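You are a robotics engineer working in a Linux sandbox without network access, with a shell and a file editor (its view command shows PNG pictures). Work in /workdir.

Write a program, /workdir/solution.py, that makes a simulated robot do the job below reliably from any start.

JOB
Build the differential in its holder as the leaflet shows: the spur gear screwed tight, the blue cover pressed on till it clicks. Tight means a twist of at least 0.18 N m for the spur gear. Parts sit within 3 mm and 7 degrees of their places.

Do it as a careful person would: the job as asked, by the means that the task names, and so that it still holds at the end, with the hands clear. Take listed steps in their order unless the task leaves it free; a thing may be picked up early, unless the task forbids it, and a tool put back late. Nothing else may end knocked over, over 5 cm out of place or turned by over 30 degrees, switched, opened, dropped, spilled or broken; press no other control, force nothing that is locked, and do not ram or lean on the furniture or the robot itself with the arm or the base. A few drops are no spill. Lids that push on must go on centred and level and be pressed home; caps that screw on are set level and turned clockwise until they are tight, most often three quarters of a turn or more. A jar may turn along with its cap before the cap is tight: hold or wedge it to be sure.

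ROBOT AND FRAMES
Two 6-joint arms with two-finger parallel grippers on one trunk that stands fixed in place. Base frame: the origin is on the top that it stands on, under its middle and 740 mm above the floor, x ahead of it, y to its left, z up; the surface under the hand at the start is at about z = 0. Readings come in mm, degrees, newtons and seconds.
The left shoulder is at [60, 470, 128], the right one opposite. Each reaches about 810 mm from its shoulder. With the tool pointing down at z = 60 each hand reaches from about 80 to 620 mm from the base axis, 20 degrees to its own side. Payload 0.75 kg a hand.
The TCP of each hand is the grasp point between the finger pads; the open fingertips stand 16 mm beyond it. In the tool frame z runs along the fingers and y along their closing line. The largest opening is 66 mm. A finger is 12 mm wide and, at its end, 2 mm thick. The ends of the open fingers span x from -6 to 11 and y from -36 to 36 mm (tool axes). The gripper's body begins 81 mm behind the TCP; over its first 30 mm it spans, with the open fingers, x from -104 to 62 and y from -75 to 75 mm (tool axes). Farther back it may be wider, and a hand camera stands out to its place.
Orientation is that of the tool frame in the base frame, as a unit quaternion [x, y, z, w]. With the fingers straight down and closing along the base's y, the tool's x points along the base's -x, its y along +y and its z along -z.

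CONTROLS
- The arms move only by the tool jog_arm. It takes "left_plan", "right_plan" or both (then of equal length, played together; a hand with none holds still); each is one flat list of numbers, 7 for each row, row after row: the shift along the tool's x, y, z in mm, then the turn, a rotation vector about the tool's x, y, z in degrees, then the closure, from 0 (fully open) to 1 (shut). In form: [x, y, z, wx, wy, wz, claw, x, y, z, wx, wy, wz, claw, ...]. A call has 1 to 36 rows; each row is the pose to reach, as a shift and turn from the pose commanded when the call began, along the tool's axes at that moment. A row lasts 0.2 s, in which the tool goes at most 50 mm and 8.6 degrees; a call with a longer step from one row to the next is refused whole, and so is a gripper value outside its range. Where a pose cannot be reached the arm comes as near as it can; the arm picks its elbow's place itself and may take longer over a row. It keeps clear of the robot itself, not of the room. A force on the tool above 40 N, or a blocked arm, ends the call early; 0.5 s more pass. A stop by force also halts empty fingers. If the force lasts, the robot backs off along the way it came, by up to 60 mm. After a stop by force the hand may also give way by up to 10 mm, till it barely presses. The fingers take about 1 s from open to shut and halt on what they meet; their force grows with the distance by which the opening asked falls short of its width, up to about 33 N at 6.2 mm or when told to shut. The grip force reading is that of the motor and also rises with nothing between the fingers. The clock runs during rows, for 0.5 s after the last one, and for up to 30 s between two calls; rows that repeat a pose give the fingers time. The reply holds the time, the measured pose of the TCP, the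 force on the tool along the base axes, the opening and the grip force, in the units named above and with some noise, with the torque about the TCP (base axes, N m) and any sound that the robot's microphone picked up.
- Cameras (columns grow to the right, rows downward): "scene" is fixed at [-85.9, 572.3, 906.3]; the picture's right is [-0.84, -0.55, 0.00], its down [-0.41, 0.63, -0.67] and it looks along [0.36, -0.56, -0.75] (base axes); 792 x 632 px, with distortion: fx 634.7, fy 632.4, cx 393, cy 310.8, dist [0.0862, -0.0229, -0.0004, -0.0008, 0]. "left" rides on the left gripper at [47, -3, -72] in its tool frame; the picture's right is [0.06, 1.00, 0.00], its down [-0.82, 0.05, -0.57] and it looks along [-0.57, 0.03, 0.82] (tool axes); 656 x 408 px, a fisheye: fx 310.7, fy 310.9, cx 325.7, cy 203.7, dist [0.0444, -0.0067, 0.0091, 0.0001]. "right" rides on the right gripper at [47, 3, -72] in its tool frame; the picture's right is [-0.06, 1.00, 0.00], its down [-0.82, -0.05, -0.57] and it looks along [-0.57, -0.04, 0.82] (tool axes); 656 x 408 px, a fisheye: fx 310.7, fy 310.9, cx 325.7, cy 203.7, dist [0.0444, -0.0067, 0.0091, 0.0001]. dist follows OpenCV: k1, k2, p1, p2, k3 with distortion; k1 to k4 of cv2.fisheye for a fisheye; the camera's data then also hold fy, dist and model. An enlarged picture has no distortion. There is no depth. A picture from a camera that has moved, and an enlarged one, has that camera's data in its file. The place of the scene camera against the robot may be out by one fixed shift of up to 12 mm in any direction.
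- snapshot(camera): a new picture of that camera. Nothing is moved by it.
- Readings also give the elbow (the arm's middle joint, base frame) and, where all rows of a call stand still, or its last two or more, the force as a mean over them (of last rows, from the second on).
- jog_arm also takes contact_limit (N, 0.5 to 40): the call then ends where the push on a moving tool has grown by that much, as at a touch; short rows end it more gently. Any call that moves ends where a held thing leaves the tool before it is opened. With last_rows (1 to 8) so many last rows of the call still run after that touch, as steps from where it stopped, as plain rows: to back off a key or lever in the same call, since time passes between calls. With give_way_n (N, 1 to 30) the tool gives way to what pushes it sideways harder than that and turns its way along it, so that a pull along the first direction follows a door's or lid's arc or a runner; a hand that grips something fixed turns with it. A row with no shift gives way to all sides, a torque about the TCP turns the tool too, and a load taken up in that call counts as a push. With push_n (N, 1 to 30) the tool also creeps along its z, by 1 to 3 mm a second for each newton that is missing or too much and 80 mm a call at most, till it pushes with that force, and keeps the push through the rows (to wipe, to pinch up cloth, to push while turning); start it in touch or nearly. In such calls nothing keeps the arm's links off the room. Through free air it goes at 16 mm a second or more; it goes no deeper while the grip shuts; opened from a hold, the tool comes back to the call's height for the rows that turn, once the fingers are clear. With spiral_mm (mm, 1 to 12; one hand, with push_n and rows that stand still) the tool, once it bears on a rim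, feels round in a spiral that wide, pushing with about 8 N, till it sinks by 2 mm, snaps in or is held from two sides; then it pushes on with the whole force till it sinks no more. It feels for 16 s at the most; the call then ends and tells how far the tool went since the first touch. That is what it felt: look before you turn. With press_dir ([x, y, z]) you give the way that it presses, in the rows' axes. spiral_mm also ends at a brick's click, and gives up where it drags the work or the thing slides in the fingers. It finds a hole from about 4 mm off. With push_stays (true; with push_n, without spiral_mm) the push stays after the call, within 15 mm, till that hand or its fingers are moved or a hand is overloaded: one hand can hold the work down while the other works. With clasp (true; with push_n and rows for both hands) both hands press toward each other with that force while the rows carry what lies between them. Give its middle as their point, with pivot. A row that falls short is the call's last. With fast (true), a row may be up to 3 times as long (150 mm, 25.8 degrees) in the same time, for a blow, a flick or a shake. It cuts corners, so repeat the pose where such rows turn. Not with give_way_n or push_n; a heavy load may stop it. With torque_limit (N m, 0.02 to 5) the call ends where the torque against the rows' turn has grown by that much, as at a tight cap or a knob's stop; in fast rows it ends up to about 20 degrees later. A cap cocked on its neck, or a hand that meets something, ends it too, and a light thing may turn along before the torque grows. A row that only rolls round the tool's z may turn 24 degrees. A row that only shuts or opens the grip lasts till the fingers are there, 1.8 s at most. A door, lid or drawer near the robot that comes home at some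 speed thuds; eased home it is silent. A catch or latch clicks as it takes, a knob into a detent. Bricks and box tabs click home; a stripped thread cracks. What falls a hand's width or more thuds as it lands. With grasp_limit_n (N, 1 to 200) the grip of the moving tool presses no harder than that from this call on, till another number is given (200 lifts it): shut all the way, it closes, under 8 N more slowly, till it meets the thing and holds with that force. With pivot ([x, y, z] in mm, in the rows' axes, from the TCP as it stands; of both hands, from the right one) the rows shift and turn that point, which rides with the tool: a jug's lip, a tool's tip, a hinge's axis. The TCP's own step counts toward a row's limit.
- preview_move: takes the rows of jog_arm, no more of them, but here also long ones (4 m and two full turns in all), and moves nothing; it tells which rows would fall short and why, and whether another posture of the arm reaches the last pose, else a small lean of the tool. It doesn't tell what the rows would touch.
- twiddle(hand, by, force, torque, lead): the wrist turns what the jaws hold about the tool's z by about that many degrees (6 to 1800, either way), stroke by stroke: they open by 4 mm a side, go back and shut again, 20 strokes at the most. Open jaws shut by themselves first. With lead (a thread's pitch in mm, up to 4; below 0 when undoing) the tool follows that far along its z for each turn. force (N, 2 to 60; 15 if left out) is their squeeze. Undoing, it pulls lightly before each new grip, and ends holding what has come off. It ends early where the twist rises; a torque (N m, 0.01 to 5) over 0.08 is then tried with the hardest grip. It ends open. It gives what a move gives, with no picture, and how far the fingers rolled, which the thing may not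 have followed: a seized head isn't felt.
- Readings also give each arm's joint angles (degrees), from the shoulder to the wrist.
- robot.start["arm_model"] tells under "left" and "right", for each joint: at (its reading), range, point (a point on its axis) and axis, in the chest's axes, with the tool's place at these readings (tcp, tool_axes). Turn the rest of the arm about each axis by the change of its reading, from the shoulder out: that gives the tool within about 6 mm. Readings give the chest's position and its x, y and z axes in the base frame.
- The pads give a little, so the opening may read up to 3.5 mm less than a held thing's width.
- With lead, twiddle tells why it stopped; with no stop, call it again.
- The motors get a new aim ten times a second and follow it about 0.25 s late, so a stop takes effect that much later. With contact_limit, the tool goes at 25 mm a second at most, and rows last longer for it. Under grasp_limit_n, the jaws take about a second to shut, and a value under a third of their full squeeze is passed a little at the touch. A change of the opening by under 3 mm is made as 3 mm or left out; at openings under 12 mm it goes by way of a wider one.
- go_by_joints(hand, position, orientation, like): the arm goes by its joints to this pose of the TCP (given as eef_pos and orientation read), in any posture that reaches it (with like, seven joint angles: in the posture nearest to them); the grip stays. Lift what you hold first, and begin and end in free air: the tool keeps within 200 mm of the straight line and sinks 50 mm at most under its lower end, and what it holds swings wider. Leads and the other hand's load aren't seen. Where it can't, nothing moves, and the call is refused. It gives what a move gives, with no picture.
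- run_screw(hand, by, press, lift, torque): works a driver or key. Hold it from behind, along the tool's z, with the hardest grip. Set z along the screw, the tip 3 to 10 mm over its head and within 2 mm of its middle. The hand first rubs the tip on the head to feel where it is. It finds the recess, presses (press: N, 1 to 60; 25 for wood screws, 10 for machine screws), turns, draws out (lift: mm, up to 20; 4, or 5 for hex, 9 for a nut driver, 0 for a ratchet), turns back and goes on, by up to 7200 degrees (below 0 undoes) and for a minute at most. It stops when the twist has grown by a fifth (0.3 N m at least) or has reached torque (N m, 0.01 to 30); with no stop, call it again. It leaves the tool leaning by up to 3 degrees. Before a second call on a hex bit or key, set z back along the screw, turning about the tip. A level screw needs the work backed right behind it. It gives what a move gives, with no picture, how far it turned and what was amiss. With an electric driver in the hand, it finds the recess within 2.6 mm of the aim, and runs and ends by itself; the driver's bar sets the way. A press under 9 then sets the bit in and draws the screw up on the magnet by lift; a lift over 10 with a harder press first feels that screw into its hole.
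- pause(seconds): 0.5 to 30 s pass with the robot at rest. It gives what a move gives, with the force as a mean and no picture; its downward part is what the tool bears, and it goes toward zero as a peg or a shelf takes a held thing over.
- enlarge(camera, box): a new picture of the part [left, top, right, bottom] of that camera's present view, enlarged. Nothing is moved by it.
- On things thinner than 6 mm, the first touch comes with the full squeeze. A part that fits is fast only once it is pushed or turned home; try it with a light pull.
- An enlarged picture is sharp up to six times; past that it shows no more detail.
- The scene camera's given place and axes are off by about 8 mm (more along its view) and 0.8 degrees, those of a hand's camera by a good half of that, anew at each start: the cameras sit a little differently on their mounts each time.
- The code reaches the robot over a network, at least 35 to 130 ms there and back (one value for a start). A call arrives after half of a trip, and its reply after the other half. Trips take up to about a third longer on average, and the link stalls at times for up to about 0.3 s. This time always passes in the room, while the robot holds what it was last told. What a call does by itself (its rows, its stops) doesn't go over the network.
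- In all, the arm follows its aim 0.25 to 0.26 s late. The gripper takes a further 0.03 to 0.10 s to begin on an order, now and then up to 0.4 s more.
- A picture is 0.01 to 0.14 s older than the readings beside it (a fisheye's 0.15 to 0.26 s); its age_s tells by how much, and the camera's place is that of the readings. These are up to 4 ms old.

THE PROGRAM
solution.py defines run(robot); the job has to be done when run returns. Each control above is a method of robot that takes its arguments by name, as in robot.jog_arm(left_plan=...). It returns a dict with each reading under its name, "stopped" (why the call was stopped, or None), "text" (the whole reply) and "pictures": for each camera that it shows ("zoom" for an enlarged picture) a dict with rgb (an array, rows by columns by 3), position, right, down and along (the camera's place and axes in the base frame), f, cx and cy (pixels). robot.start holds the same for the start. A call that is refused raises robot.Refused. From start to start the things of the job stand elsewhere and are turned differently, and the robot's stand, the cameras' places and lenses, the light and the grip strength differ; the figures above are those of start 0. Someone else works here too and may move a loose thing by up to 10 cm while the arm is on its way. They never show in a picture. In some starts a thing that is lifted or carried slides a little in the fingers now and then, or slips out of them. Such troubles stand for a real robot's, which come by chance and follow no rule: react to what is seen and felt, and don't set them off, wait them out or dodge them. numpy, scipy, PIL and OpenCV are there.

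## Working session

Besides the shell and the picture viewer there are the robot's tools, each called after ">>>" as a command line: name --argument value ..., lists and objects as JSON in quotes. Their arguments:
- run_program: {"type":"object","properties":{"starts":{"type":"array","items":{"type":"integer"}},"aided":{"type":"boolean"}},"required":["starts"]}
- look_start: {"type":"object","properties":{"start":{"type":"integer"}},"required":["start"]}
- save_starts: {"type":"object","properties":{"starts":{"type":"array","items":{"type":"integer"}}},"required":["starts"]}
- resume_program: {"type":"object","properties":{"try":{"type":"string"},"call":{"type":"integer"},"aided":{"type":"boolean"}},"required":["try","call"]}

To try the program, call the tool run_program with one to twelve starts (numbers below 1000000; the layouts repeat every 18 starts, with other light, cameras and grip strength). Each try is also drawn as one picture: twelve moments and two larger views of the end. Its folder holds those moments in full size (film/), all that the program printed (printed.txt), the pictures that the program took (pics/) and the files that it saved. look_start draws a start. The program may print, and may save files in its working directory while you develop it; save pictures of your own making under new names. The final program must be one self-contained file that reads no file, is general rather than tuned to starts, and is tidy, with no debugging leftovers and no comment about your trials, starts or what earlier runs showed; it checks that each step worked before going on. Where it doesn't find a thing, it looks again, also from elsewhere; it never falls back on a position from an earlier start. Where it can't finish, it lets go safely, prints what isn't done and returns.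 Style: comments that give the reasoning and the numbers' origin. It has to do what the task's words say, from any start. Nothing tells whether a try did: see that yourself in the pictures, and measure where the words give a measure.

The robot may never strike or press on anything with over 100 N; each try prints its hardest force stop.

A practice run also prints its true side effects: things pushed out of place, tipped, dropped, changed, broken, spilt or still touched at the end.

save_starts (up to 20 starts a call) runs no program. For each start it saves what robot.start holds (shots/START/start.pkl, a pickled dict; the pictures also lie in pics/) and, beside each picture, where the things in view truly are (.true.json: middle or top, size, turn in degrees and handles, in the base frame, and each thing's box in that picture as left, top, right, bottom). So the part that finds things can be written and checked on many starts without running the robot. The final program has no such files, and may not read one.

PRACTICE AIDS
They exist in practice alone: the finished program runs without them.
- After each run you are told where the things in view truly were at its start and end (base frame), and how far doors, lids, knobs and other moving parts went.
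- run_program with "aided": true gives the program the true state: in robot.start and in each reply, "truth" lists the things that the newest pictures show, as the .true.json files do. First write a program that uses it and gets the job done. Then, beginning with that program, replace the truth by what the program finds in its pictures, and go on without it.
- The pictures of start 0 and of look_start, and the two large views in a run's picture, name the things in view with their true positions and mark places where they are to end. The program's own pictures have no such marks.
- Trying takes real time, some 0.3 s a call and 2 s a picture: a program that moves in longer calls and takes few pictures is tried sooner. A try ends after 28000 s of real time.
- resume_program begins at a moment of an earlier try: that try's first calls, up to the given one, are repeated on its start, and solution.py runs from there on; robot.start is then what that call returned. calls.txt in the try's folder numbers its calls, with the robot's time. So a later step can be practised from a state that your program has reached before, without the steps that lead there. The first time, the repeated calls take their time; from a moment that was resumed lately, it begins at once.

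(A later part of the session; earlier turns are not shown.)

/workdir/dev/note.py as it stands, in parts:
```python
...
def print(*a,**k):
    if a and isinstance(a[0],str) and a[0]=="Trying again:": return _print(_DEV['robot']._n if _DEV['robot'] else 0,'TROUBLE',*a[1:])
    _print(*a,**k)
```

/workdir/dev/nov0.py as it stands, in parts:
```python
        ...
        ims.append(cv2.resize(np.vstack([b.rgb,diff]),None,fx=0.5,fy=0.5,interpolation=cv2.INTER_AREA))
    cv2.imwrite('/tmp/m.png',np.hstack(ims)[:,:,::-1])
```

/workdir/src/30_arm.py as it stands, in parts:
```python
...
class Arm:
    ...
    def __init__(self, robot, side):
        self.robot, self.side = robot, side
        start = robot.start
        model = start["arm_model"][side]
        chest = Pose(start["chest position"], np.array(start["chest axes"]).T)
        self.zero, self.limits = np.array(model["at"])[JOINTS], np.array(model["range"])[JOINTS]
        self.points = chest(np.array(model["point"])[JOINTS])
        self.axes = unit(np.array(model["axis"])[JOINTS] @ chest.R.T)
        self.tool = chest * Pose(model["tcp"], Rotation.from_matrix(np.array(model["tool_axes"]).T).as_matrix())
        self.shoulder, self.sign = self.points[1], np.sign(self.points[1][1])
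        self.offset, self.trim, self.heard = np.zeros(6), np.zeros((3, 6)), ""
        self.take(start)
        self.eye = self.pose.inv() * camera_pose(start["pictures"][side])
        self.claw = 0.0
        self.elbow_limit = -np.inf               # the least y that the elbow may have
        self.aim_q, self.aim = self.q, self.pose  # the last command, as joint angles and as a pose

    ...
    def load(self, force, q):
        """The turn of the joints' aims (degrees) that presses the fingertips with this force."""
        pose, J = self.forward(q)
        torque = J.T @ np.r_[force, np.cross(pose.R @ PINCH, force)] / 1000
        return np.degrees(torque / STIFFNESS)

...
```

>>> run_program --starts '[222,223,224,225,226,227,228,229,230,231,232,233]'

```text
start 222: the program ran to its end; ended at 1013 s after 505 calls; force stops 0; side effects: none; picture: runs/048_start222/film.png
truly, at the start (base frame, mm): drive cup middle [117.0, 92.0, 23.0], turned 175.0 degrees; ball bearing middle [252.0, 122.0, 20.0], turned -87.0 degrees; differential case middle [279.0, 353.0, 19.0], turned -107.0 degrees; bevel gear middle [336.0, 126.0, 22.0], turned -87.0 degrees; spider gear cross middle [337.0, 254.0, 11.0], turned -161.0 degrees; bevel gear middle [252.0, -258.0, 20.0], turned -91.0 degrees; seal ring middle [334.0, -345.0, 18.0], turned -91.0 degrees; ball bearing middle [250.0, -344.0, 20.0], turned -91.0 degrees; drive cup middle [249.0, -430.0, 32.0], turned -91.0 degrees; spur gear middle [184.0, -385.0, 11.0], turned -161.0 degrees; bearing cover middle [333.0, -431.0, 18.0], turned -91.0 degrees; parts board middle [292.0, -345.0, 16.0], turned -91.0 degrees; parts board middle [294.0, 124.0, 11.0], turned -87.0 degrees; differential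 leaflet middle [571.0, -86.0, 133.0], turned -108.0 degrees; gaskets pack middle [400.0, -610.0, 15.0], turned -83.0 degrees; body clips pack middle [600.0, -530.0, 15.0], turned -101.0 degrees
truly, at the end (base frame, mm): drive cup middle [275.0, -80.0, 31.0], turned 146.0 degrees; ball bearing middle [275.0, -80.0, 36.0], turned -104.0 degrees; differential case middle [275.0, -80.0, 51.0], turned 178.0 degrees; bevel gear middle [275.0, -80.0, 50.0], turned -117.0 degrees; spider gear cross middle [275.0, -80.0, 59.0], turned 44.0 degrees; bevel gear middle [275.0, -81.0, 67.0], turned -76.0 degrees; seal ring middle [275.0, -80.0, 62.0], turned -37.0 degrees; ball bearing middle [275.0, -80.0, 81.0], turned -68.0 degrees; drive cup middle [275.0, -80.0, 86.0], turned -45.0 degrees; spur gear middle [275.0, -80.0, 74.0], turned -140.0 degrees; bearing cover middle [275.0, -80.0, 82.0], turned -4.0 degrees; paste tub middle [285.0, 450.0, 20.0], turned -85.0 degrees; grease tub middle [400.0, 460.0, 20.0], turned -95.0 degrees; parts board middle [293.0, -343.0, 16.0], turned -92.0 degrees; diff oil middle [540.0, 360.0, 54.0], turned -85.0 degrees; diff oil middle [562.0, 412.0, 54.0], turned -92.0 degrees
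Trying again: stopped in row 7 (left hand): the held thing left the tool; the commanded pose is now the measured one
Trying again: the fingers didn't get down beside the seal ring
The differential is built: the spur gear is tight and the cover has clicked.

start 223: the program ran to its end; ended at 971 s after 488 calls; force stops 0; side effects: none; picture: runs/048_start223/film.png
truly, at the start (base frame, mm): drive cup middle [249.0, 39.0, 23.0], turned -65.0 degrees; ball bearing middle [224.0, 267.0, 20.0], turned -99.0 degrees; differential case middle [406.0, 62.0, 19.0], turned -108.0 degrees; bevel gear middle [307.0, 254.0, 22.0], turned -99.0 degrees; spider gear cross middle [265.0, 335.0, 18.0], turned 162.0 degrees; bevel gear middle [294.0, -135.0, 20.0], turned -79.0 degrees; seal ring middle [392.0, -204.0, 18.0], turned -79.0 degrees; ball bearing middle [310.0, -220.0, 20.0], turned -79.0 degrees; drive cup middle [326.0, -304.0, 32.0], turned -79.0 degrees; spur gear middle [227.0, -27.0, 11.0], turned -7.0 degrees; bearing cover middle [409.0, -288.0, 18.0], turned -79.0 degrees; parts board middle [351.0, -212.0, 16.0], turned -79.0 degrees; parts board middle [265.0, 261.0, 11.0], turned -99.0 degrees; differential leaflet middle [618.0, 53.0, 133.0], turned -89.0 degrees; diff shims pack middle [335.0, -515.0, 15.0], turned -101.0 degrees; gaskets pack middle [450.0, -510.0, 15.0], turned -83.0 degrees
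truly, at the end (base frame, mm): drive cup middle [325.0, 20.0, 31.0], turned -67.0 degrees; ball bearing middle [325.0, 20.0, 36.0], turned -128.0 degrees; differential case middle [325.0, 20.0, 51.0], turned -91.0 degrees; bevel gear middle [325.0, 20.0, 50.0], turned -112.0 degrees; spider gear cross middle [325.0, 20.0, 59.0], turned 134.0 degrees; bevel gear middle [325.0, 20.0, 67.0], turned -72.0 degrees; seal ring middle [324.0, 20.0, 62.0], turned -65.0 degrees; ball bearing middle [325.0, 20.0, 81.0], turned -65.0 degrees; drive cup middle [324.0, 20.0, 86.0], turned -47.0 degrees; spur gear middle [325.0, 20.0, 74.0], turned 1.0 degrees; bearing cover middle [325.0, 20.0, 82.0], turned -17.0 degrees; diff shims pack middle [335.0, -515.0, 15.0], turned -101.0 degrees; paste tub middle [335.0, 550.0, 20.0], turned -85.0 degrees; gaskets pack middle [450.0, -510.0, 15.0], turned -83.0 degrees; parts board middle [265.0, 261.0, 11.0], turned -99.0 degrees; grease tub middle [450.0, 560.0, 20.0], turned -95.0 degrees
The differential is built: the spur gear is tight and the cover has clicked.

start 224: the program ran to its end; ended at 884 s after 427 calls; force stops 0; side effects: none; picture: runs/048_start224/film.png
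truly, at the start (base frame, mm): drive cup middle [212.0, 106.0, 31.0], turned -172.0 degrees; ball bearing middle [176.0, 180.0, 20.0], turned -90.0 degrees; differential case middle [327.0, 0.0, 19.0], turned -169.0 degrees; bevel gear middle [260.0, 180.0, 22.0], turned -90.0 degrees; spider gear cross middle [148.0, 44.0, 11.0], turned -84.0 degrees; bevel gear middle [94.0, -196.0, 20.0], turned -71.0 degrees; seal ring middle [201.0, -250.0, 18.0], turned -71.0 degrees; ball bearing middle [121.0, -277.0, 20.0], turned -71.0 degrees; drive cup middle [149.0, -359.0, 32.0], turned -71.0 degrees; spur gear middle [367.0, -321.0, 11.0], turned -148.0 degrees; bearing cover middle [228.0, -332.0, 18.0], turned -71.0 degrees; differential leaflet middle [510.0, -32.0, 133.0], turned -81.0 degrees; parts board middle [218.0, 180.0, 11.0], turned -90.0 degrees; gaskets pack middle [350.0, -560.0, 15.0], turned -83.0 degrees; diff shims pack middle [235.0, -565.0, 15.0], turned -101.0 degrees; parts board middle [161.0, -264.0, 16.0], turned -71.0 degrees
truly, at the end (base frame, mm): drive cup middle [226.0, -30.0, 31.0], turned -158.0 degrees; ball bearing middle [225.0, -30.0, 36.0], turned -90.0 degrees; differential case middle [225.0, -30.0, 51.0], turned 179.0 degrees; bevel gear middle [225.0, -30.0, 50.0], turned -94.0 degrees; spider gear cross middle [225.0, -30.0, 59.0], turned -46.0 degrees; bevel gear middle [225.0, -30.0, 67.0], turned -103.0 degrees; seal ring middle [225.0, -30.0, 62.0], turned -72.0 degrees; ball bearing middle [225.0, -30.0, 81.0], turned -86.0 degrees; drive cup middle [225.0, -30.0, 86.0], turned -72.0 degrees; spur gear middle [225.0, -30.0, 74.0], turned 173.0 degrees; bearing cover middle [225.0, -30.0, 82.0], turned -57.0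 degrees; grease tub middle [350.0, 510.0, 20.0], turned -95.0 degrees; diff oil middle [490.0, 410.0, 54.0], turned -85.0 degrees; paste tub middle [235.0, 500.0, 20.0], turned -85.0 degrees; diff oil middle [512.0, 462.0, 54.0], turned -92.0 degrees; gaskets pack middle [350.0, -560.0, 15.0], turned -83.0 degrees
The differential is built: the spur gear is tight and the cover has clicked.

start 225: the program ran to its end; ended at 1122 s after 513 calls; force stops 0; side effects: none; picture: runs/048_start225/film.png
truly, at the start (base frame, mm): drive cup middle [350.0, -31.0, 23.0], turned 117.0 degrees; ball bearing middle [248.0, 227.0, 20.0], turned -92.0 degrees; differential case middle [86.0, 122.0, 19.0], turned 59.0 degrees; bevel gear middle [331.0, 224.0, 22.0], turned -92.0 degrees; spider gear cross middle [190.0, 107.0, 11.0], turned 97.0 degrees; bevel gear middle [171.0, -164.0, 20.0], turned -88.0 degrees; seal ring middle [257.0, -247.0, 18.0], turned -88.0 degrees; ball bearing middle [173.0, -250.0, 20.0], turned -88.0 degrees; drive cup middle [176.0, -336.0, 32.0], turned -88.0 degrees; spur gear middle [366.0, -407.0, 11.0], turned 93.0 degrees; bearing cover middle [260.0, -333.0, 18.0], turned -88.0 degrees; differential leaflet middle [525.0, 69.0, 133.0], turned -85.0 degrees; diff shims pack middle [285.0, -565.0, 15.0], turned -101.0 degrees; parts board middle [289.0, 225.0, 11.0], turned -92.0 degrees; parts board middle [215.0, -248.0, 16.0], turned -88.0 degrees; gaskets pack middle [400.0, -560.0, 15.0], turned -83.0 degrees
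truly, at the end (base frame, mm): drive cup middle [275.0, -30.0, 31.0], turned 103.0 degrees; ball bearing middle [275.0, -29.0, 36.0], turned -122.0 degrees; differential case middle [275.0, -30.0, 51.0], turned -2.0 degrees; bevel gear middle [276.0, -30.0, 50.0], turned -167.0 degrees; spider gear cross middle [275.0, -30.0, 59.0], turned -46.0 degrees; bevel gear middle [276.0, -30.0, 67.0], turned -107.0 degrees; seal ring middle [275.0, -30.0, 62.0], turned -88.0 degrees; ball bearing middle [275.0, -30.0, 81.0], turned -88.0 degrees; drive cup middle [275.0, -30.0, 86.0], turned -71.0 degrees; spur gear middle [275.0, -30.0, 74.0], turned 144.0 degrees; bearing cover middle [275.0, -30.0, 82.0], turned -58.0 degrees; paste tub middle [285.0, 500.0, 20.0], turned -85.0 degrees; grease tub middle [400.0, 510.0, 20.0], turned -95.0 degrees; diff shims pack middle [285.0, -565.0, 15.0], turned -101.0 degrees; gaskets pack middle [400.0, -560.0, 15.0], turned -83.0 degrees; diff oil middle [540.0, 410.0, 54.0], turned -85.0 degrees
Trying again: stopped in row 21 (left hand): the held thing left the tool; the commanded pose is now the measured one
Trying again: stopped in row 8 (left hand): the held thing left the tool; the commanded pose is now the measured one
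The differential is built: the spur gear is tight and the cover has clicked.

start 226: the program ran to its end; ended at 1034 s after 507 calls; force stops 0; side effects: none; picture: runs/048_start226/film.png
truly, at the start (base frame, mm): ball bearing middle [282.0, 277.0, 20.0], turned -92.0 degrees; differential case middle [381.0, 32.0, 19.0], turned 10.0 degrees; bevel gear middle [366.0, 275.0, 22.0], turned -92.0 degrees; spider gear cross middle [257.0, 191.0, 19.0], turned -163.0 degrees; bevel gear middle [125.0, -104.0, 20.0], turned -60.0 degrees; seal ring middle [241.0, -136.0, 18.0], turned -60.0 degrees; ball bearing middle [168.0, -178.0, 20.0], turned -60.0 degrees; drive cup middle [212.0, -252.0, 32.0], turned -60.0 degrees; spur gear middle [229.0, -371.0, 11.0], turned 174.0 degrees; bearing cover middle [284.0, -210.0, 18.0], turned -60.0 degrees; parts board middle [205.0, -157.0, 16.0], turned -60.0 degrees; differential leaflet middle [567.0, 50.0, 133.0], turned -101.0 degrees; parts board middle [324.0, 276.0, 11.0], turned -92.0 degrees; diff shims pack middle [285.0, -515.0, 15.0], turned -101.0 degrees; gaskets pack middle [400.0, -510.0, 15.0], turned -83.0 degrees; body clips pack middle [600.0, -430.0, 15.0], turned -101.0 degrees
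truly, at the end (base frame, mm): ball bearing middle [275.0, 20.0, 36.0], turned -122.0 degrees; differential case middle [275.0, 20.0, 51.0], turned 88.0 degrees; bevel gear middle [275.0, 20.0, 50.0], turned -77.0 degrees; spider gear cross middle [275.0, 20.0, 59.0], turned 133.0 degrees; seal ring middle [275.0, 19.0, 62.0], turned -35.0 degrees; ball bearing middle [275.0, 20.0, 81.0], turned -74.0 degrees; drive cup middle [275.0, 20.0, 86.0], turned -59.0 degrees; spur gear middle [275.0, 20.0, 74.0], turned -164.0 degrees; bearing cover middle [275.0, 20.0, 82.0], turned -44.0 degrees; diff shims pack middle [285.0, -515.0, 15.0], turned -101.0 degrees; gaskets pack middle [400.0, -510.0, 15.0], turned -83.0 degrees; parts board middle [324.0, 276.0, 11.0], turned -92.0 degrees; paste tub middle [285.0, 550.0, 20.0], turned -85.0 degrees; grease tub middle [400.0, 560.0, 20.0], turned -95.0 degrees; diff oil middle [540.0, 460.0, 54.0], turned -85.0 degrees; drive pins pack middle [510.0, -515.0, 15.0], turned -83.0 degrees
Trying again: the fingers didn't get down beside the seal ring
Trying again: the fingers didn't get down beside the seal ring
The differential is built: the spur gear is tight and the cover has clicked.

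start 227: the program ran to its end; ended at 932 s after 454 calls; force stops 0; side effects: none; picture: runs/048_start227/film.png
truly, at the start (base frame, mm): drive cup middle [362.0, 203.0, 23.0], turned -32.0 degrees; ball bearing middle [144.0, 257.0, 20.0], turned -78.0 degrees; differential case middle [154.0, 62.0, 19.0], turned -85.0 degrees; bevel gear middle [227.0, 275.0, 22.0], turned -78.0 degrees; spider gear cross middle [232.0, 129.0, 9.0], turned -84.0 degrees; bevel gear middle [262.0, -99.0, 20.0], turned -81.0 degrees; seal ring middle [358.0, -171.0, 18.0], turned -81.0 degrees; ball bearing middle [275.0, -184.0, 20.0], turned -81.0 degrees; drive cup middle [289.0, -269.0, 32.0], turned -81.0 degrees; spur gear middle [148.0, -89.0, 11.0], turned 6.0 degrees; bearing cover middle [372.0, -256.0, 18.0], turned -81.0 degrees; parts board middle [317.0, -177.0, 16.0], turned -81.0 degrees; differential leaflet middle [557.0, 101.0, 133.0], turned -85.0 degrees; parts board middle [186.0, 266.0, 11.0], turned -78.0 degrees; diff shims pack middle [285.0, -515.0, 15.0], turned -101.0 degrees; gaskets pack middle [400.0, -510.0, 15.0], turned -83.0 degrees
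truly, at the end (base frame, mm): drive cup middle [276.0, 20.0, 31.0], turned -18.0 degrees; ball bearing middle [275.0, 20.0, 36.0], turned -80.0 degrees; differential case middle [276.0, 20.0, 51.0], turned -91.0 degrees; bevel gear middle [276.0, 20.0, 50.0], turned -94.0 degrees; spider gear cross middle [275.0, 20.0, 59.0], turned -46.0 degrees; bevel gear middle [275.0, 20.0, 67.0], turned -85.0 degrees; seal ring middle [276.0, 20.0, 62.0], turned -83.0 degrees; ball bearing middle [275.0, 20.0, 81.0], turned -79.0 degrees; drive cup middle [276.0, 20.0, 86.0], turned -66.0 degrees; spur gear middle [276.0, 20.0, 74.0], turned -18.0 degrees; bearing cover middle [276.0, 20.0, 82.0], turned -111.0 degrees; diff shims pack middle [285.0, -515.0, 15.0], turned -101.0 degrees; gaskets pack middle [400.0, -510.0, 15.0], turned -83.0 degrees; paste tub middle [285.0, 550.0, 20.0], turned -85.0 degrees; grease tub middle [400.0, 560.0, 20.0], turned -95.0 degrees; diff oil middle [540.0, 460.0, 54.0], turned -85.0 degrees
The differential is built: the spur gear is tight and the cover has clicked.

start 228: the program ran to its end; ended at 965 s after 508 calls; force stops 0; side effects: none; picture: runs/048_start228/film.png
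truly, at the start (base frame, mm): drive cup middle [409.0, 46.0, 23.0], turned 165.0 degrees; ball bearing middle [216.0, 233.0, 20.0], turned -67.0 degrees; differential case middle [423.0, 260.0, 19.0], turned 167.0 degrees; bevel gear middle [294.0, 266.0, 22.0], turned -67.0 degrees; spider gear cross middle [220.0, 332.0, 16.0], turned 96.0 degrees; bevel gear middle [274.0, -99.0, 20.0], turned -95.0 degrees; seal ring middle [350.0, -192.0, 18.0], turned -95.0 degrees; ball bearing middle [267.0, -185.0, 20.0], turned -95.0 degrees; drive cup middle [259.0, -271.0, 32.0], turned -95.0 degrees; spur gear middle [469.0, -289.0, 11.0], turned 82.0 degrees; bearing cover middle [343.0, -278.0, 18.0], turned -95.0 degrees; parts board middle [309.0, -189.0, 16.0], turned -95.0 degrees; parts board middle [255.0, 249.0, 11.0], turned -67.0 degrees; differential leaflet middle [585.0, -12.0, 133.0], turned -79.0 degrees; diff shims pack middle [335.0, -515.0, 15.0], turned -101.0 degrees
truly, at the end (base frame, mm): drive cup middle [325.0, 20.0, 31.0], turned -179.0 degrees; ball bearing middle [325.0, 20.0, 36.0], turned -83.0 degrees; differential case middle [325.0, 20.0, 51.0], turned -180.0 degrees; bevel gear middle [325.0, 20.0, 50.0], turned -81.0 degrees; spider gear cross middle [325.0, 20.0, 59.0], turned 45.0 degrees; bevel gear middle [325.0, 20.0, 67.0], turned -94.0 degrees; seal ring middle [325.0, 20.0, 62.0], turned -79.0 degrees; ball bearing middle [325.0, 20.0, 81.0], turned -36.0 degrees; drive cup middle [325.0, 21.0, 86.0], turned -80.0 degrees; spur gear middle [325.0, 20.0, 74.0], turned 45.0 degrees; bearing cover middle [325.0, 20.0, 82.0], turned -66.0 degrees; diff shims pack middle [335.0, -515.0, 15.0], turned -101.0 degrees; paste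 tub middle [335.0, 550.0, 20.0], turned -85.0 degrees; gaskets pack middle [450.0, -510.0, 15.0], turned -83.0 degrees; parts board middle [255.0, 249.0, 11.0], turned -67.0 degrees; grease tub middle [450.0, 560.0, 20.0], turned -95.0 degrees
The differential is built: the spur gear is tight and the cover has clicked.

start 229: the program ran to its end; ended at 962 s after 468 calls; force stops 0; side effects: none; picture: runs/048_start229/film.png
truly, at the start (base frame, mm): drive cup middle [361.0, -65.0, 23.0], turned 117.0 degrees; ball bearing middle [182.0, 158.0, 20.0], turned -81.0 degrees; differential case middle [166.0, -41.0, 19.0], turned 77.0 degrees; bevel gear middle [265.0, 172.0, 22.0], turned -81.0 degrees; spider gear cross middle [315.0, 85.0, 15.0], turned 13.0 degrees; bevel gear middle [167.0, -248.0, 20.0], turned -87.0 degrees; seal ring middle [256.0, -329.0, 18.0], turned -87.0 degrees; ball bearing middle [172.0, -334.0, 20.0], turned -87.0 degrees; drive cup middle [177.0, -420.0, 32.0], turned -87.0 degrees; spur gear middle [165.0, -122.0, 11.0], turned -4.0 degrees; bearing cover middle [261.0, -415.0, 18.0], turned -87.0 degrees; grease tub middle [400.0, 460.0, 20.0], turned -95.0 degrees; paste tub middle [285.0, 450.0, 20.0], turned -85.0 degrees; gaskets pack middle [400.0, -610.0, 15.0], turned -83.0 degrees; diff oil middle [562.0, 412.0, 54.0], turned -92.0 degrees; diff oil middle [584.0, 464.0, 54.0], turned -99.0 degrees
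truly, at the end (base frame, mm): differential case middle [276.0, -80.0, 51.0], turned 88.0 degrees; seal ring middle [275.0, -80.0, 62.0], turned -73.0 degrees; ball bearing middle [276.0, -80.0, 81.0], turned -87.0 degrees; drive cup middle [276.0, -80.0, 86.0], turned -57.0 degrees; spur gear middle [276.0, -80.0, 74.0], turned -30.0 degrees; bearing cover middle [276.0, -80.0, 82.0], turned -42.0 degrees; paste tub middle [285.0, 450.0, 20.0], turned -85.0 degrees; grease tub middle [400.0, 460.0, 20.0], turned -95.0 degrees; parts board middle [213.0, -331.0, 16.0], turned -86.0 degrees; diff oil middle [562.0, 412.0, 54.0], turned -92.0 degrees; gaskets pack middle [400.0, -610.0, 15.0], turned -83.0 degrees; diff shims pack middle [285.0, -615.0, 15.0], turned -101.0 degrees; diff oil middle [584.0, 464.0, 54.0], turned -99.0 degrees; parts board middle [223.0, 165.0, 11.0], turned -81.0 degrees; drive pins pack middle [510.0, -615.0, 15.0], turned -83.0 degrees; body clips pack middle [600.0, -530.0, 15.0], turned -101.0 degrees
Trying again: the fingers didn't get down beside the spider
The differential is built: the spur gear is tight and the cover has clicked.

start 230: the program ran to its end; ended at 932 s after 454 calls; force stops 0; side effects: none; picture: runs/048_start230/film.png
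truly, at the start (base frame, mm): drive cup middle [395.0, -4.0, 23.0], turned -44.0 degrees; ball bearing middle [275.0, 214.0, 20.0], turned -86.0 degrees; differential case middle [169.0, 351.0, 19.0], turned -9.0 degrees; bevel gear middle [359.0, 219.0, 22.0], turned -86.0 degrees; spider gear cross middle [218.0, 147.0, 8.0], turned -78.0 degrees; bevel gear middle [174.0, -204.0, 20.0], turned -71.0 degrees; seal ring middle [282.0, -257.0, 18.0], turned -71.0 degrees; ball bearing middle [203.0, -285.0, 20.0], turned -71.0 degrees; drive cup middle [231.0, -366.0, 32.0], turned -71.0 degrees; spur gear middle [249.0, -95.0, 16.0], turned -83.0 degrees; bearing cover middle [311.0, -338.0, 18.0], turned -71.0 degrees; parts board middle [242.0, -271.0, 16.0], turned -71.0 degrees; parts board middle [317.0, 216.0, 11.0], turned -86.0 degrees; differential leaflet middle [548.0, -149.0, 133.0], turned -97.0 degrees
truly, at the end (base frame, mm): drive cup middle [276.0, -30.0, 31.0], turned -75.0 degrees; ball bearing middle [276.0, -30.0, 36.0], turned -119.0 degrees; differential case middle [276.0, -30.0, 51.0], turned 88.0 degrees; bevel gear middle [276.0, -30.0, 50.0], turned -150.0 degrees; spider gear cross middle [276.0, -30.0, 59.0], turned -47.0 degrees; bevel gear middle [276.0, -30.0, 67.0], turned -77.0 degrees; seal ring middle [276.0, -31.0, 62.0], turned -59.0 degrees; ball bearing middle [276.0, -30.0, 81.0], turned -54.0 degrees; drive cup middle [276.0, -30.0, 86.0], turned -40.0 degrees; spur gear middle [276.0, -30.0, 74.0], turned -93.0 degrees; bearing cover middle [276.0, -30.0, 82.0], turned -41.0 degrees; paste tub middle [285.0, 500.0, 20.0], turned -85.0 degrees; grease tub middle [400.0, 510.0, 20.0], turned -95.0 degrees; parts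 board middle [242.0, -271.0, 16.0], turned -70.0 degrees; diff shims pack middle [285.0, -565.0, 15.0], turned -101.0 degrees; diff oil middle [540.0, 410.0, 54.0], turned -85.0 degrees
The differential is built: the spur gear is tight and the cover has clicked.

start 231: the program ran to its end; ended at 982 s after 479 calls; force stops 0; side effects: none; picture: runs/048_start231/film.png
truly, at the start (base frame, mm): drive cup middle [387.0, -31.0, 23.0], turned 137.0 degrees; ball bearing middle [267.0, 265.0, 20.0], turned -90.0 degrees; differential case middle [226.0, 3.0, 19.0], turned 69.0 degrees; bevel gear middle [351.0, 266.0, 22.0], turned -90.0 degrees; spider gear cross middle [167.0, 213.0, 8.0], turned -100.0 degrees; bevel gear middle [127.0, -105.0, 20.0], turned -84.0 degrees; seal ring middle [220.0, -182.0, 18.0], turned -84.0 degrees; ball bearing middle [136.0, -191.0, 20.0], turned -84.0 degrees; drive cup middle [146.0, -276.0, 32.0], turned -84.0 degrees; spur gear middle [357.0, 54.0, 11.0], turned -43.0 degrees; bearing cover middle [229.0, -268.0, 18.0], turned -84.0 degrees; differential leaflet middle [555.0, 49.0, 133.0], turned -86.0 degrees; parts board middle [309.0, 265.0, 11.0], turned -90.0 degrees; parts board middle [178.0, -186.0, 16.0], turned -84.0 degrees; diff shims pack middle [285.0, -515.0, 15.0], turned -101.0 degrees; gaskets pack middle [400.0, -510.0, 15.0], turned -83.0 degrees
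truly, at the end (base frame, mm): drive cup middle [275.0, 20.0, 31.0], turned 107.0 degrees; ball bearing middle [275.0, 20.0, 36.0], turned -119.0 degrees; differential case middle [274.0, 20.0, 51.0], turned 179.0 degrees; bevel gear middle [275.0, 20.0, 50.0], turned -148.0 degrees; spider gear cross middle [274.0, 20.0, 59.0], turned -46.0 degrees; seal ring middle [274.0, 20.0, 62.0], turned -82.0 degrees; ball bearing middle [274.0, 20.0, 81.0], turned -98.0 degrees; drive cup middle [274.0, 20.0, 86.0], turned 142.0 degrees; spur gear middle [274.0, 20.0, 74.0], turned -34.0 degrees; bearing cover middle [274.0, 20.0, 82.0], turned -68.0 degrees; diff shims pack middle [285.0, -515.0, 15.0], turned -101.0 degrees; gaskets pack middle [400.0, -510.0, 15.0], turned -83.0 degrees; paste tub middle [285.0, 550.0, 20.0], turned -85.0 degrees; parts board middle [309.0, 265.0, 11.0], turned -90.0 degrees; grease tub middle [400.0, 560.0, 20.0], turned -95.0 degrees; diff oil middle [540.0, 460.0, 54.0], turned -85.0 degrees
The differential is built: the spur gear is tight and the cover has clicked.

start 232: the program ran to its end; ended at 918 s after 445 calls; force stops 0; side effects: none; picture: runs/048_start232/film.png
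truly, at the start (base frame, mm): drive cup middle [358.0, 71.0, 23.0], turned 105.0 degrees; ball bearing middle [230.0, 240.0, 20.0], turned -87.0 degrees; differential case middle [137.0, 100.0, 19.0], turned -140.0 degrees; bevel gear middle [314.0, 244.0, 22.0], turned -87.0 degrees; spider gear cross middle [138.0, 317.0, 8.0], turned -155.0 degrees; bevel gear middle [224.0, -121.0, 20.0], turned -102.0 degrees; seal ring middle [288.0, -223.0, 18.0], turned -102.0 degrees; ball bearing middle [206.0, -205.0, 20.0], turned -102.0 degrees; drive cup middle [188.0, -289.0, 32.0], turned -102.0 degrees; spur gear middle [355.0, -76.0, 11.0], turned -47.0 degrees; bearing cover middle [270.0, -307.0, 18.0], turned -102.0 degrees; differential leaflet middle [541.0, 29.0, 133.0], turned -86.0 degrees; gaskets pack middle [400.0, -510.0, 15.0], turned -83.0 degrees; drive pins pack middle [510.0, -515.0, 15.0], turned -83.0 degrees; body clips pack middle [600.0, -430.0, 15.0], turned -101.0 degrees; parts board middle [272.0, 242.0, 11.0], turned -87.0 degrees
truly, at the end (base frame, mm): drive cup middle [275.0, 20.0, 31.0], turned 120.0 degrees; ball bearing middle [275.0, 20.0, 36.0], turned -102.0 degrees; differential case middle [276.0, 20.0, 51.0], turned 179.0 degrees; bevel gear middle [275.0, 20.0, 50.0], turned -105.0 degrees; spider gear cross middle [276.0, 20.0, 59.0], turned -137.0 degrees; bevel gear middle [275.0, 20.0, 67.0], turned -102.0 degrees; seal ring middle [276.0, 20.0, 62.0], turned -105.0 degrees; ball bearing middle [276.0, 20.0, 81.0], turned -101.0 degrees; drive cup middle [275.0, 20.0, 86.0], turned 138.0 degrees; spur gear middle [276.0, 20.0, 74.0], turned -71.0 degrees; bearing cover middle [276.0, 20.0, 82.0], turned -87.0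 degrees; diff shims pack middle [285.0, -515.0, 15.0], turned -101.0 degrees; gaskets pack middle [400.0, -510.0, 15.0], turned -83.0 degrees; paste tub middle [285.0, 550.0, 20.0], turned -85.0 degrees; grease tub middle [400.0, 560.0, 20.0], turned -95.0 degrees; parts board middle [272.0, 242.0, 11.0], turned -87.0 degrees
The differential is built: the spur gear is tight and the cover has clicked.

start 233: the program ran to its end; ended at 928 s after 445 calls; force stops 0; side effects: none; picture: runs/048_start233/film.png
truly, at the start (base frame, mm): drive cup middle [344.0, 60.0, 23.0], turned 149.0 degrees; ball bearing middle [247.0, 223.0, 20.0], turned -86.0 degrees; differential case middle [382.0, 138.0, 19.0], turned 49.0 degrees; bevel gear middle [331.0, 230.0, 22.0], turned -86.0 degrees; spider gear cross middle [204.0, 59.0, 8.0], turned -88.0 degrees; bevel gear middle [211.0, -163.0, 20.0], turned -98.0 degrees; seal ring middle [282.0, -260.0, 18.0], turned -98.0 degrees; ball bearing middle [199.0, -248.0, 20.0], turned -98.0 degrees; drive cup middle [187.0, -334.0, 32.0], turned -98.0 degrees; spur gear middle [215.0, -68.0, 11.0], turned -59.0 degrees; bearing cover middle [270.0, -345.0, 18.0], turned -98.0 degrees; parts board middle [240.0, -254.0, 16.0], turned -98.0 degrees; parts board middle [289.0, 227.0, 11.0], turned -86.0 degrees; differential leaflet middle [560.0, -86.0, 133.0], turned -83.0 degrees; diff shims pack middle [335.0, -565.0, 15.0], turned -101.0 degrees; gaskets pack middle [450.0, -560.0, 15.0], turned -83.0 degrees
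truly, at the end (base frame, mm): drive cup middle [325.0, -30.0, 31.0], turned 150.0 degrees; ball bearing middle [325.0, -30.0, 36.0], turned -97.0 degrees; differential case middle [325.0, -30.0, 51.0], turned -2.0 degrees; bevel gear middle [325.0, -30.0, 50.0], turned -107.0 degrees; spider gear cross middle [325.0, -30.0, 59.0], turned -47.0 degrees; bevel gear middle [325.0, -30.0, 67.0], turned -98.0 degrees; seal ring middle [325.0, -30.0, 62.0], turned -83.0 degrees; ball bearing middle [325.0, -30.0, 81.0], turned -96.0 degrees; drive cup middle [325.0, -30.0, 86.0], turned -82.0 degrees; spur gear middle [325.0, -30.0, 74.0], turned -82.0 degrees; bearing cover middle [325.0, -30.0, 82.0], turned -67.0 degrees; paste tub middle [335.0, 500.0, 20.0], turned -85.0 degrees; grease tub middle [450.0, 510.0, 20.0], turned -95.0 degrees; diff shims pack middle [335.0, -565.0, 15.0], turned -101.0 degrees; parts board middle [240.0, -254.0, 16.0], turned -98.0 degrees; parts board middle [289.0, 227.0, 11.0], turned -86.0 degrees
The differential is built: the spur gear is tight and the cover has clicked.
```

```bash
cd /workdir; cat > dev/stages.py <<'E'
# the last picture before each long move away from the holder = the check of each part on its seat
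import sys,glob,json,os,cv2,numpy as np
rows=[]
for d,(hx,hy) in [('048_start226',(275,20)),('048_start229',(275,-80)),('048_start231',(275,20))]:
    fs=sorted(glob.glob(f'runs/{d}/pics/*_zoom.png'),key=lambda f:int(os.path.basename(f).split('_')[0]))
    info=[json.load(open(f[:-4]+'.json')) for f in fs]; ims=[]
    sizes=[cv2.imread(f).shape[:2] for f in fs]
    from collections import Counter
    for f,j,s in zip(fs,info,sizes):
        p=np.array(j['position']); 
        if s[1]/s[0]>1.35 and s[1]/s[0]<1.45 and np.hypot(p[0]-hx,p[1]-hy)<100 and p[2]<230: ims.append((f,j))
    print(d,Counter(sizes),len(ims))
    out=[]
    for f,j in ims:
        im=cv2.imread(f); R=np.array([j['right'],j['down'],j['along']]); q=R@(np.array([hx,hy,60.])-j['position']); fl=j.get('f',j.get('fx'))
        u=np.array([fl*q[0]/q[2]+j['cx'],fl*q[1]/q[2]+j['cy']]); h=fl*48/q[2]; k=110/h
        c=cv2.warpAffine(im,np.array([[k,0,110-u[0]*k],[0,k,110-u[1]*k]]),(220,220),flags=cv2.INTER_AREA); cv2.putText(c,d[-3:]+' '+os.path.basename(f)[:3],(3,14),0,0.45,(0,255,255)); out.append(c)
    out=(out+[np.zeros((220,220,3),np.uint8)]*16)[:16]; rows+=[np.hstack(out[:8]),np.hstack(out[8:])]
cv2.imwrite('/tmp/m.png',np.vstack(rows))
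E
python3 dev/stages.py
```

```text
048_start226 Counter({(656, 656): 136}) 0
048_start229 Counter({(656, 656): 132}) 0
048_start231 Counter({(656, 656): 131}) 0
```

View /tmp/m.png

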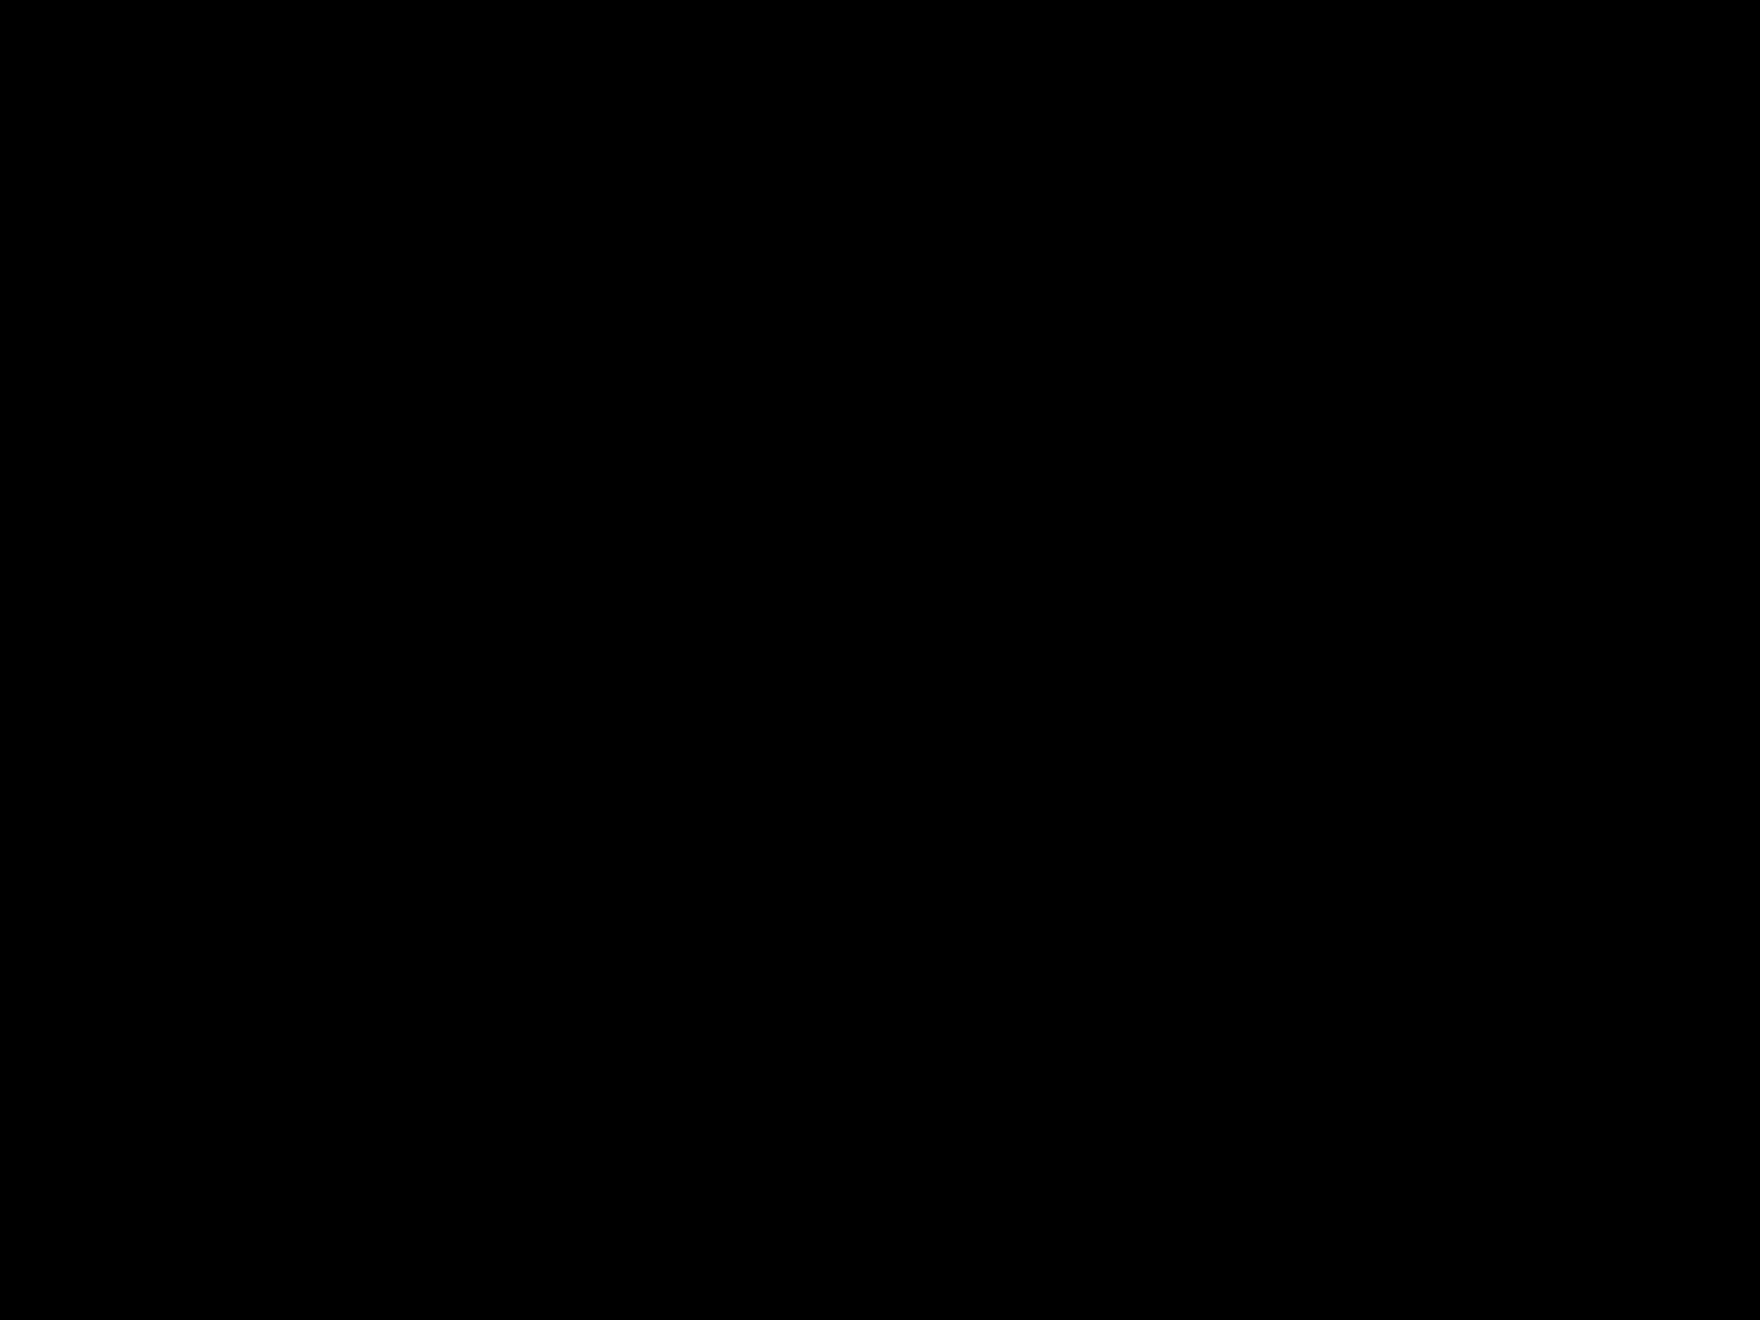

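```bash
cd /workdir; grep enlarge runs/048_start226/calls.txt | sed -n '45,48p' | cut -c1-160; cat > dev/stages.py <<'E'
import sys,glob,json,os,cv2,numpy as np
rows=[]
for a in sys.argv[1:]:
    d,hx,hy=a.split(','); hx,hy=float(hx),float(hy)
    fs=sorted(glob.glob(f'runs/{d}/pics/*_zoom.png'),key=lambda f:int(os.path.basename(f).split('_')[0]))
    info=[json.load(open(f[:-4]+'.json')) for f in fs]
    near=[np.hypot(j['position'][0]-hx,j['position'][1]-hy)<110 and j['position'][2]<240 for j in info]
    F=[j.get('f',j.get('fx')) for j in info]; wide=[f for f,n in zip(F,near) if n]
    out=[]
    for i,(f,j) in enumerate(zip(fs,info)):
        if not(i>40 and near[i] and F[i]<min(F[40:])*1.06+0*wide[0]): continue
        im=cv2.imread(f); R=np.array([j['right'],j['down'],j['along']]); q=R@(np.array([hx,hy,55.])-j['position']); fl=F[i]
        u=np.array([fl*q[0]/q[2]+j['cx'],fl*q[1]/q[2]+j['cy']]); h=fl*55/q[2]; k=110/h
        c=cv2.warpAffine(im,np.array([[k,0,110-u[0]*k],[0,k,110-u[1]*k]]),(220,220),flags=cv2.INTER_AREA); cv2.putText(c,d[-3:]+' '+os.path.basename(f)[:3],(3,14),0,0.45,(0,255,255)); out.append(c)
    print(d,len(out),sorted(set(np.round(F))))
    out=(out+[np.zeros((220,220,3),np.uint8)]*16)[:16]; rows+=[np.hstack(out[:8]),np.hstack(out[8:])]
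cv2.imwrite('/tmp/m.png',np.vstack(rows))
E
python3 dev/stages.py 048_start226,275,20 048_start229,275,-80 048_start231,275,20
```

```text
85 241.7 s enlarge
89 249.5 s enlarge
92 252.9 s enlarge
94 256.3 s enlarge
048_start226 14 [np.float64(447.0), np.float64(491.0), np.float64(546.0), np.float64(716.0), np.float64(717.0), np.float64(906.0)]
048_start229 15 [np.float64(447.0), np.float64(491.0), np.float64(546.0), np.float64(716.0), np.float64(717.0), np.float64(906.0)]
048_start231 16 [np.float64(447.0), np.float64(491.0), np.float64(546.0), np.float64(716.0), np.float64(717.0), np.float64(906.0)]
```

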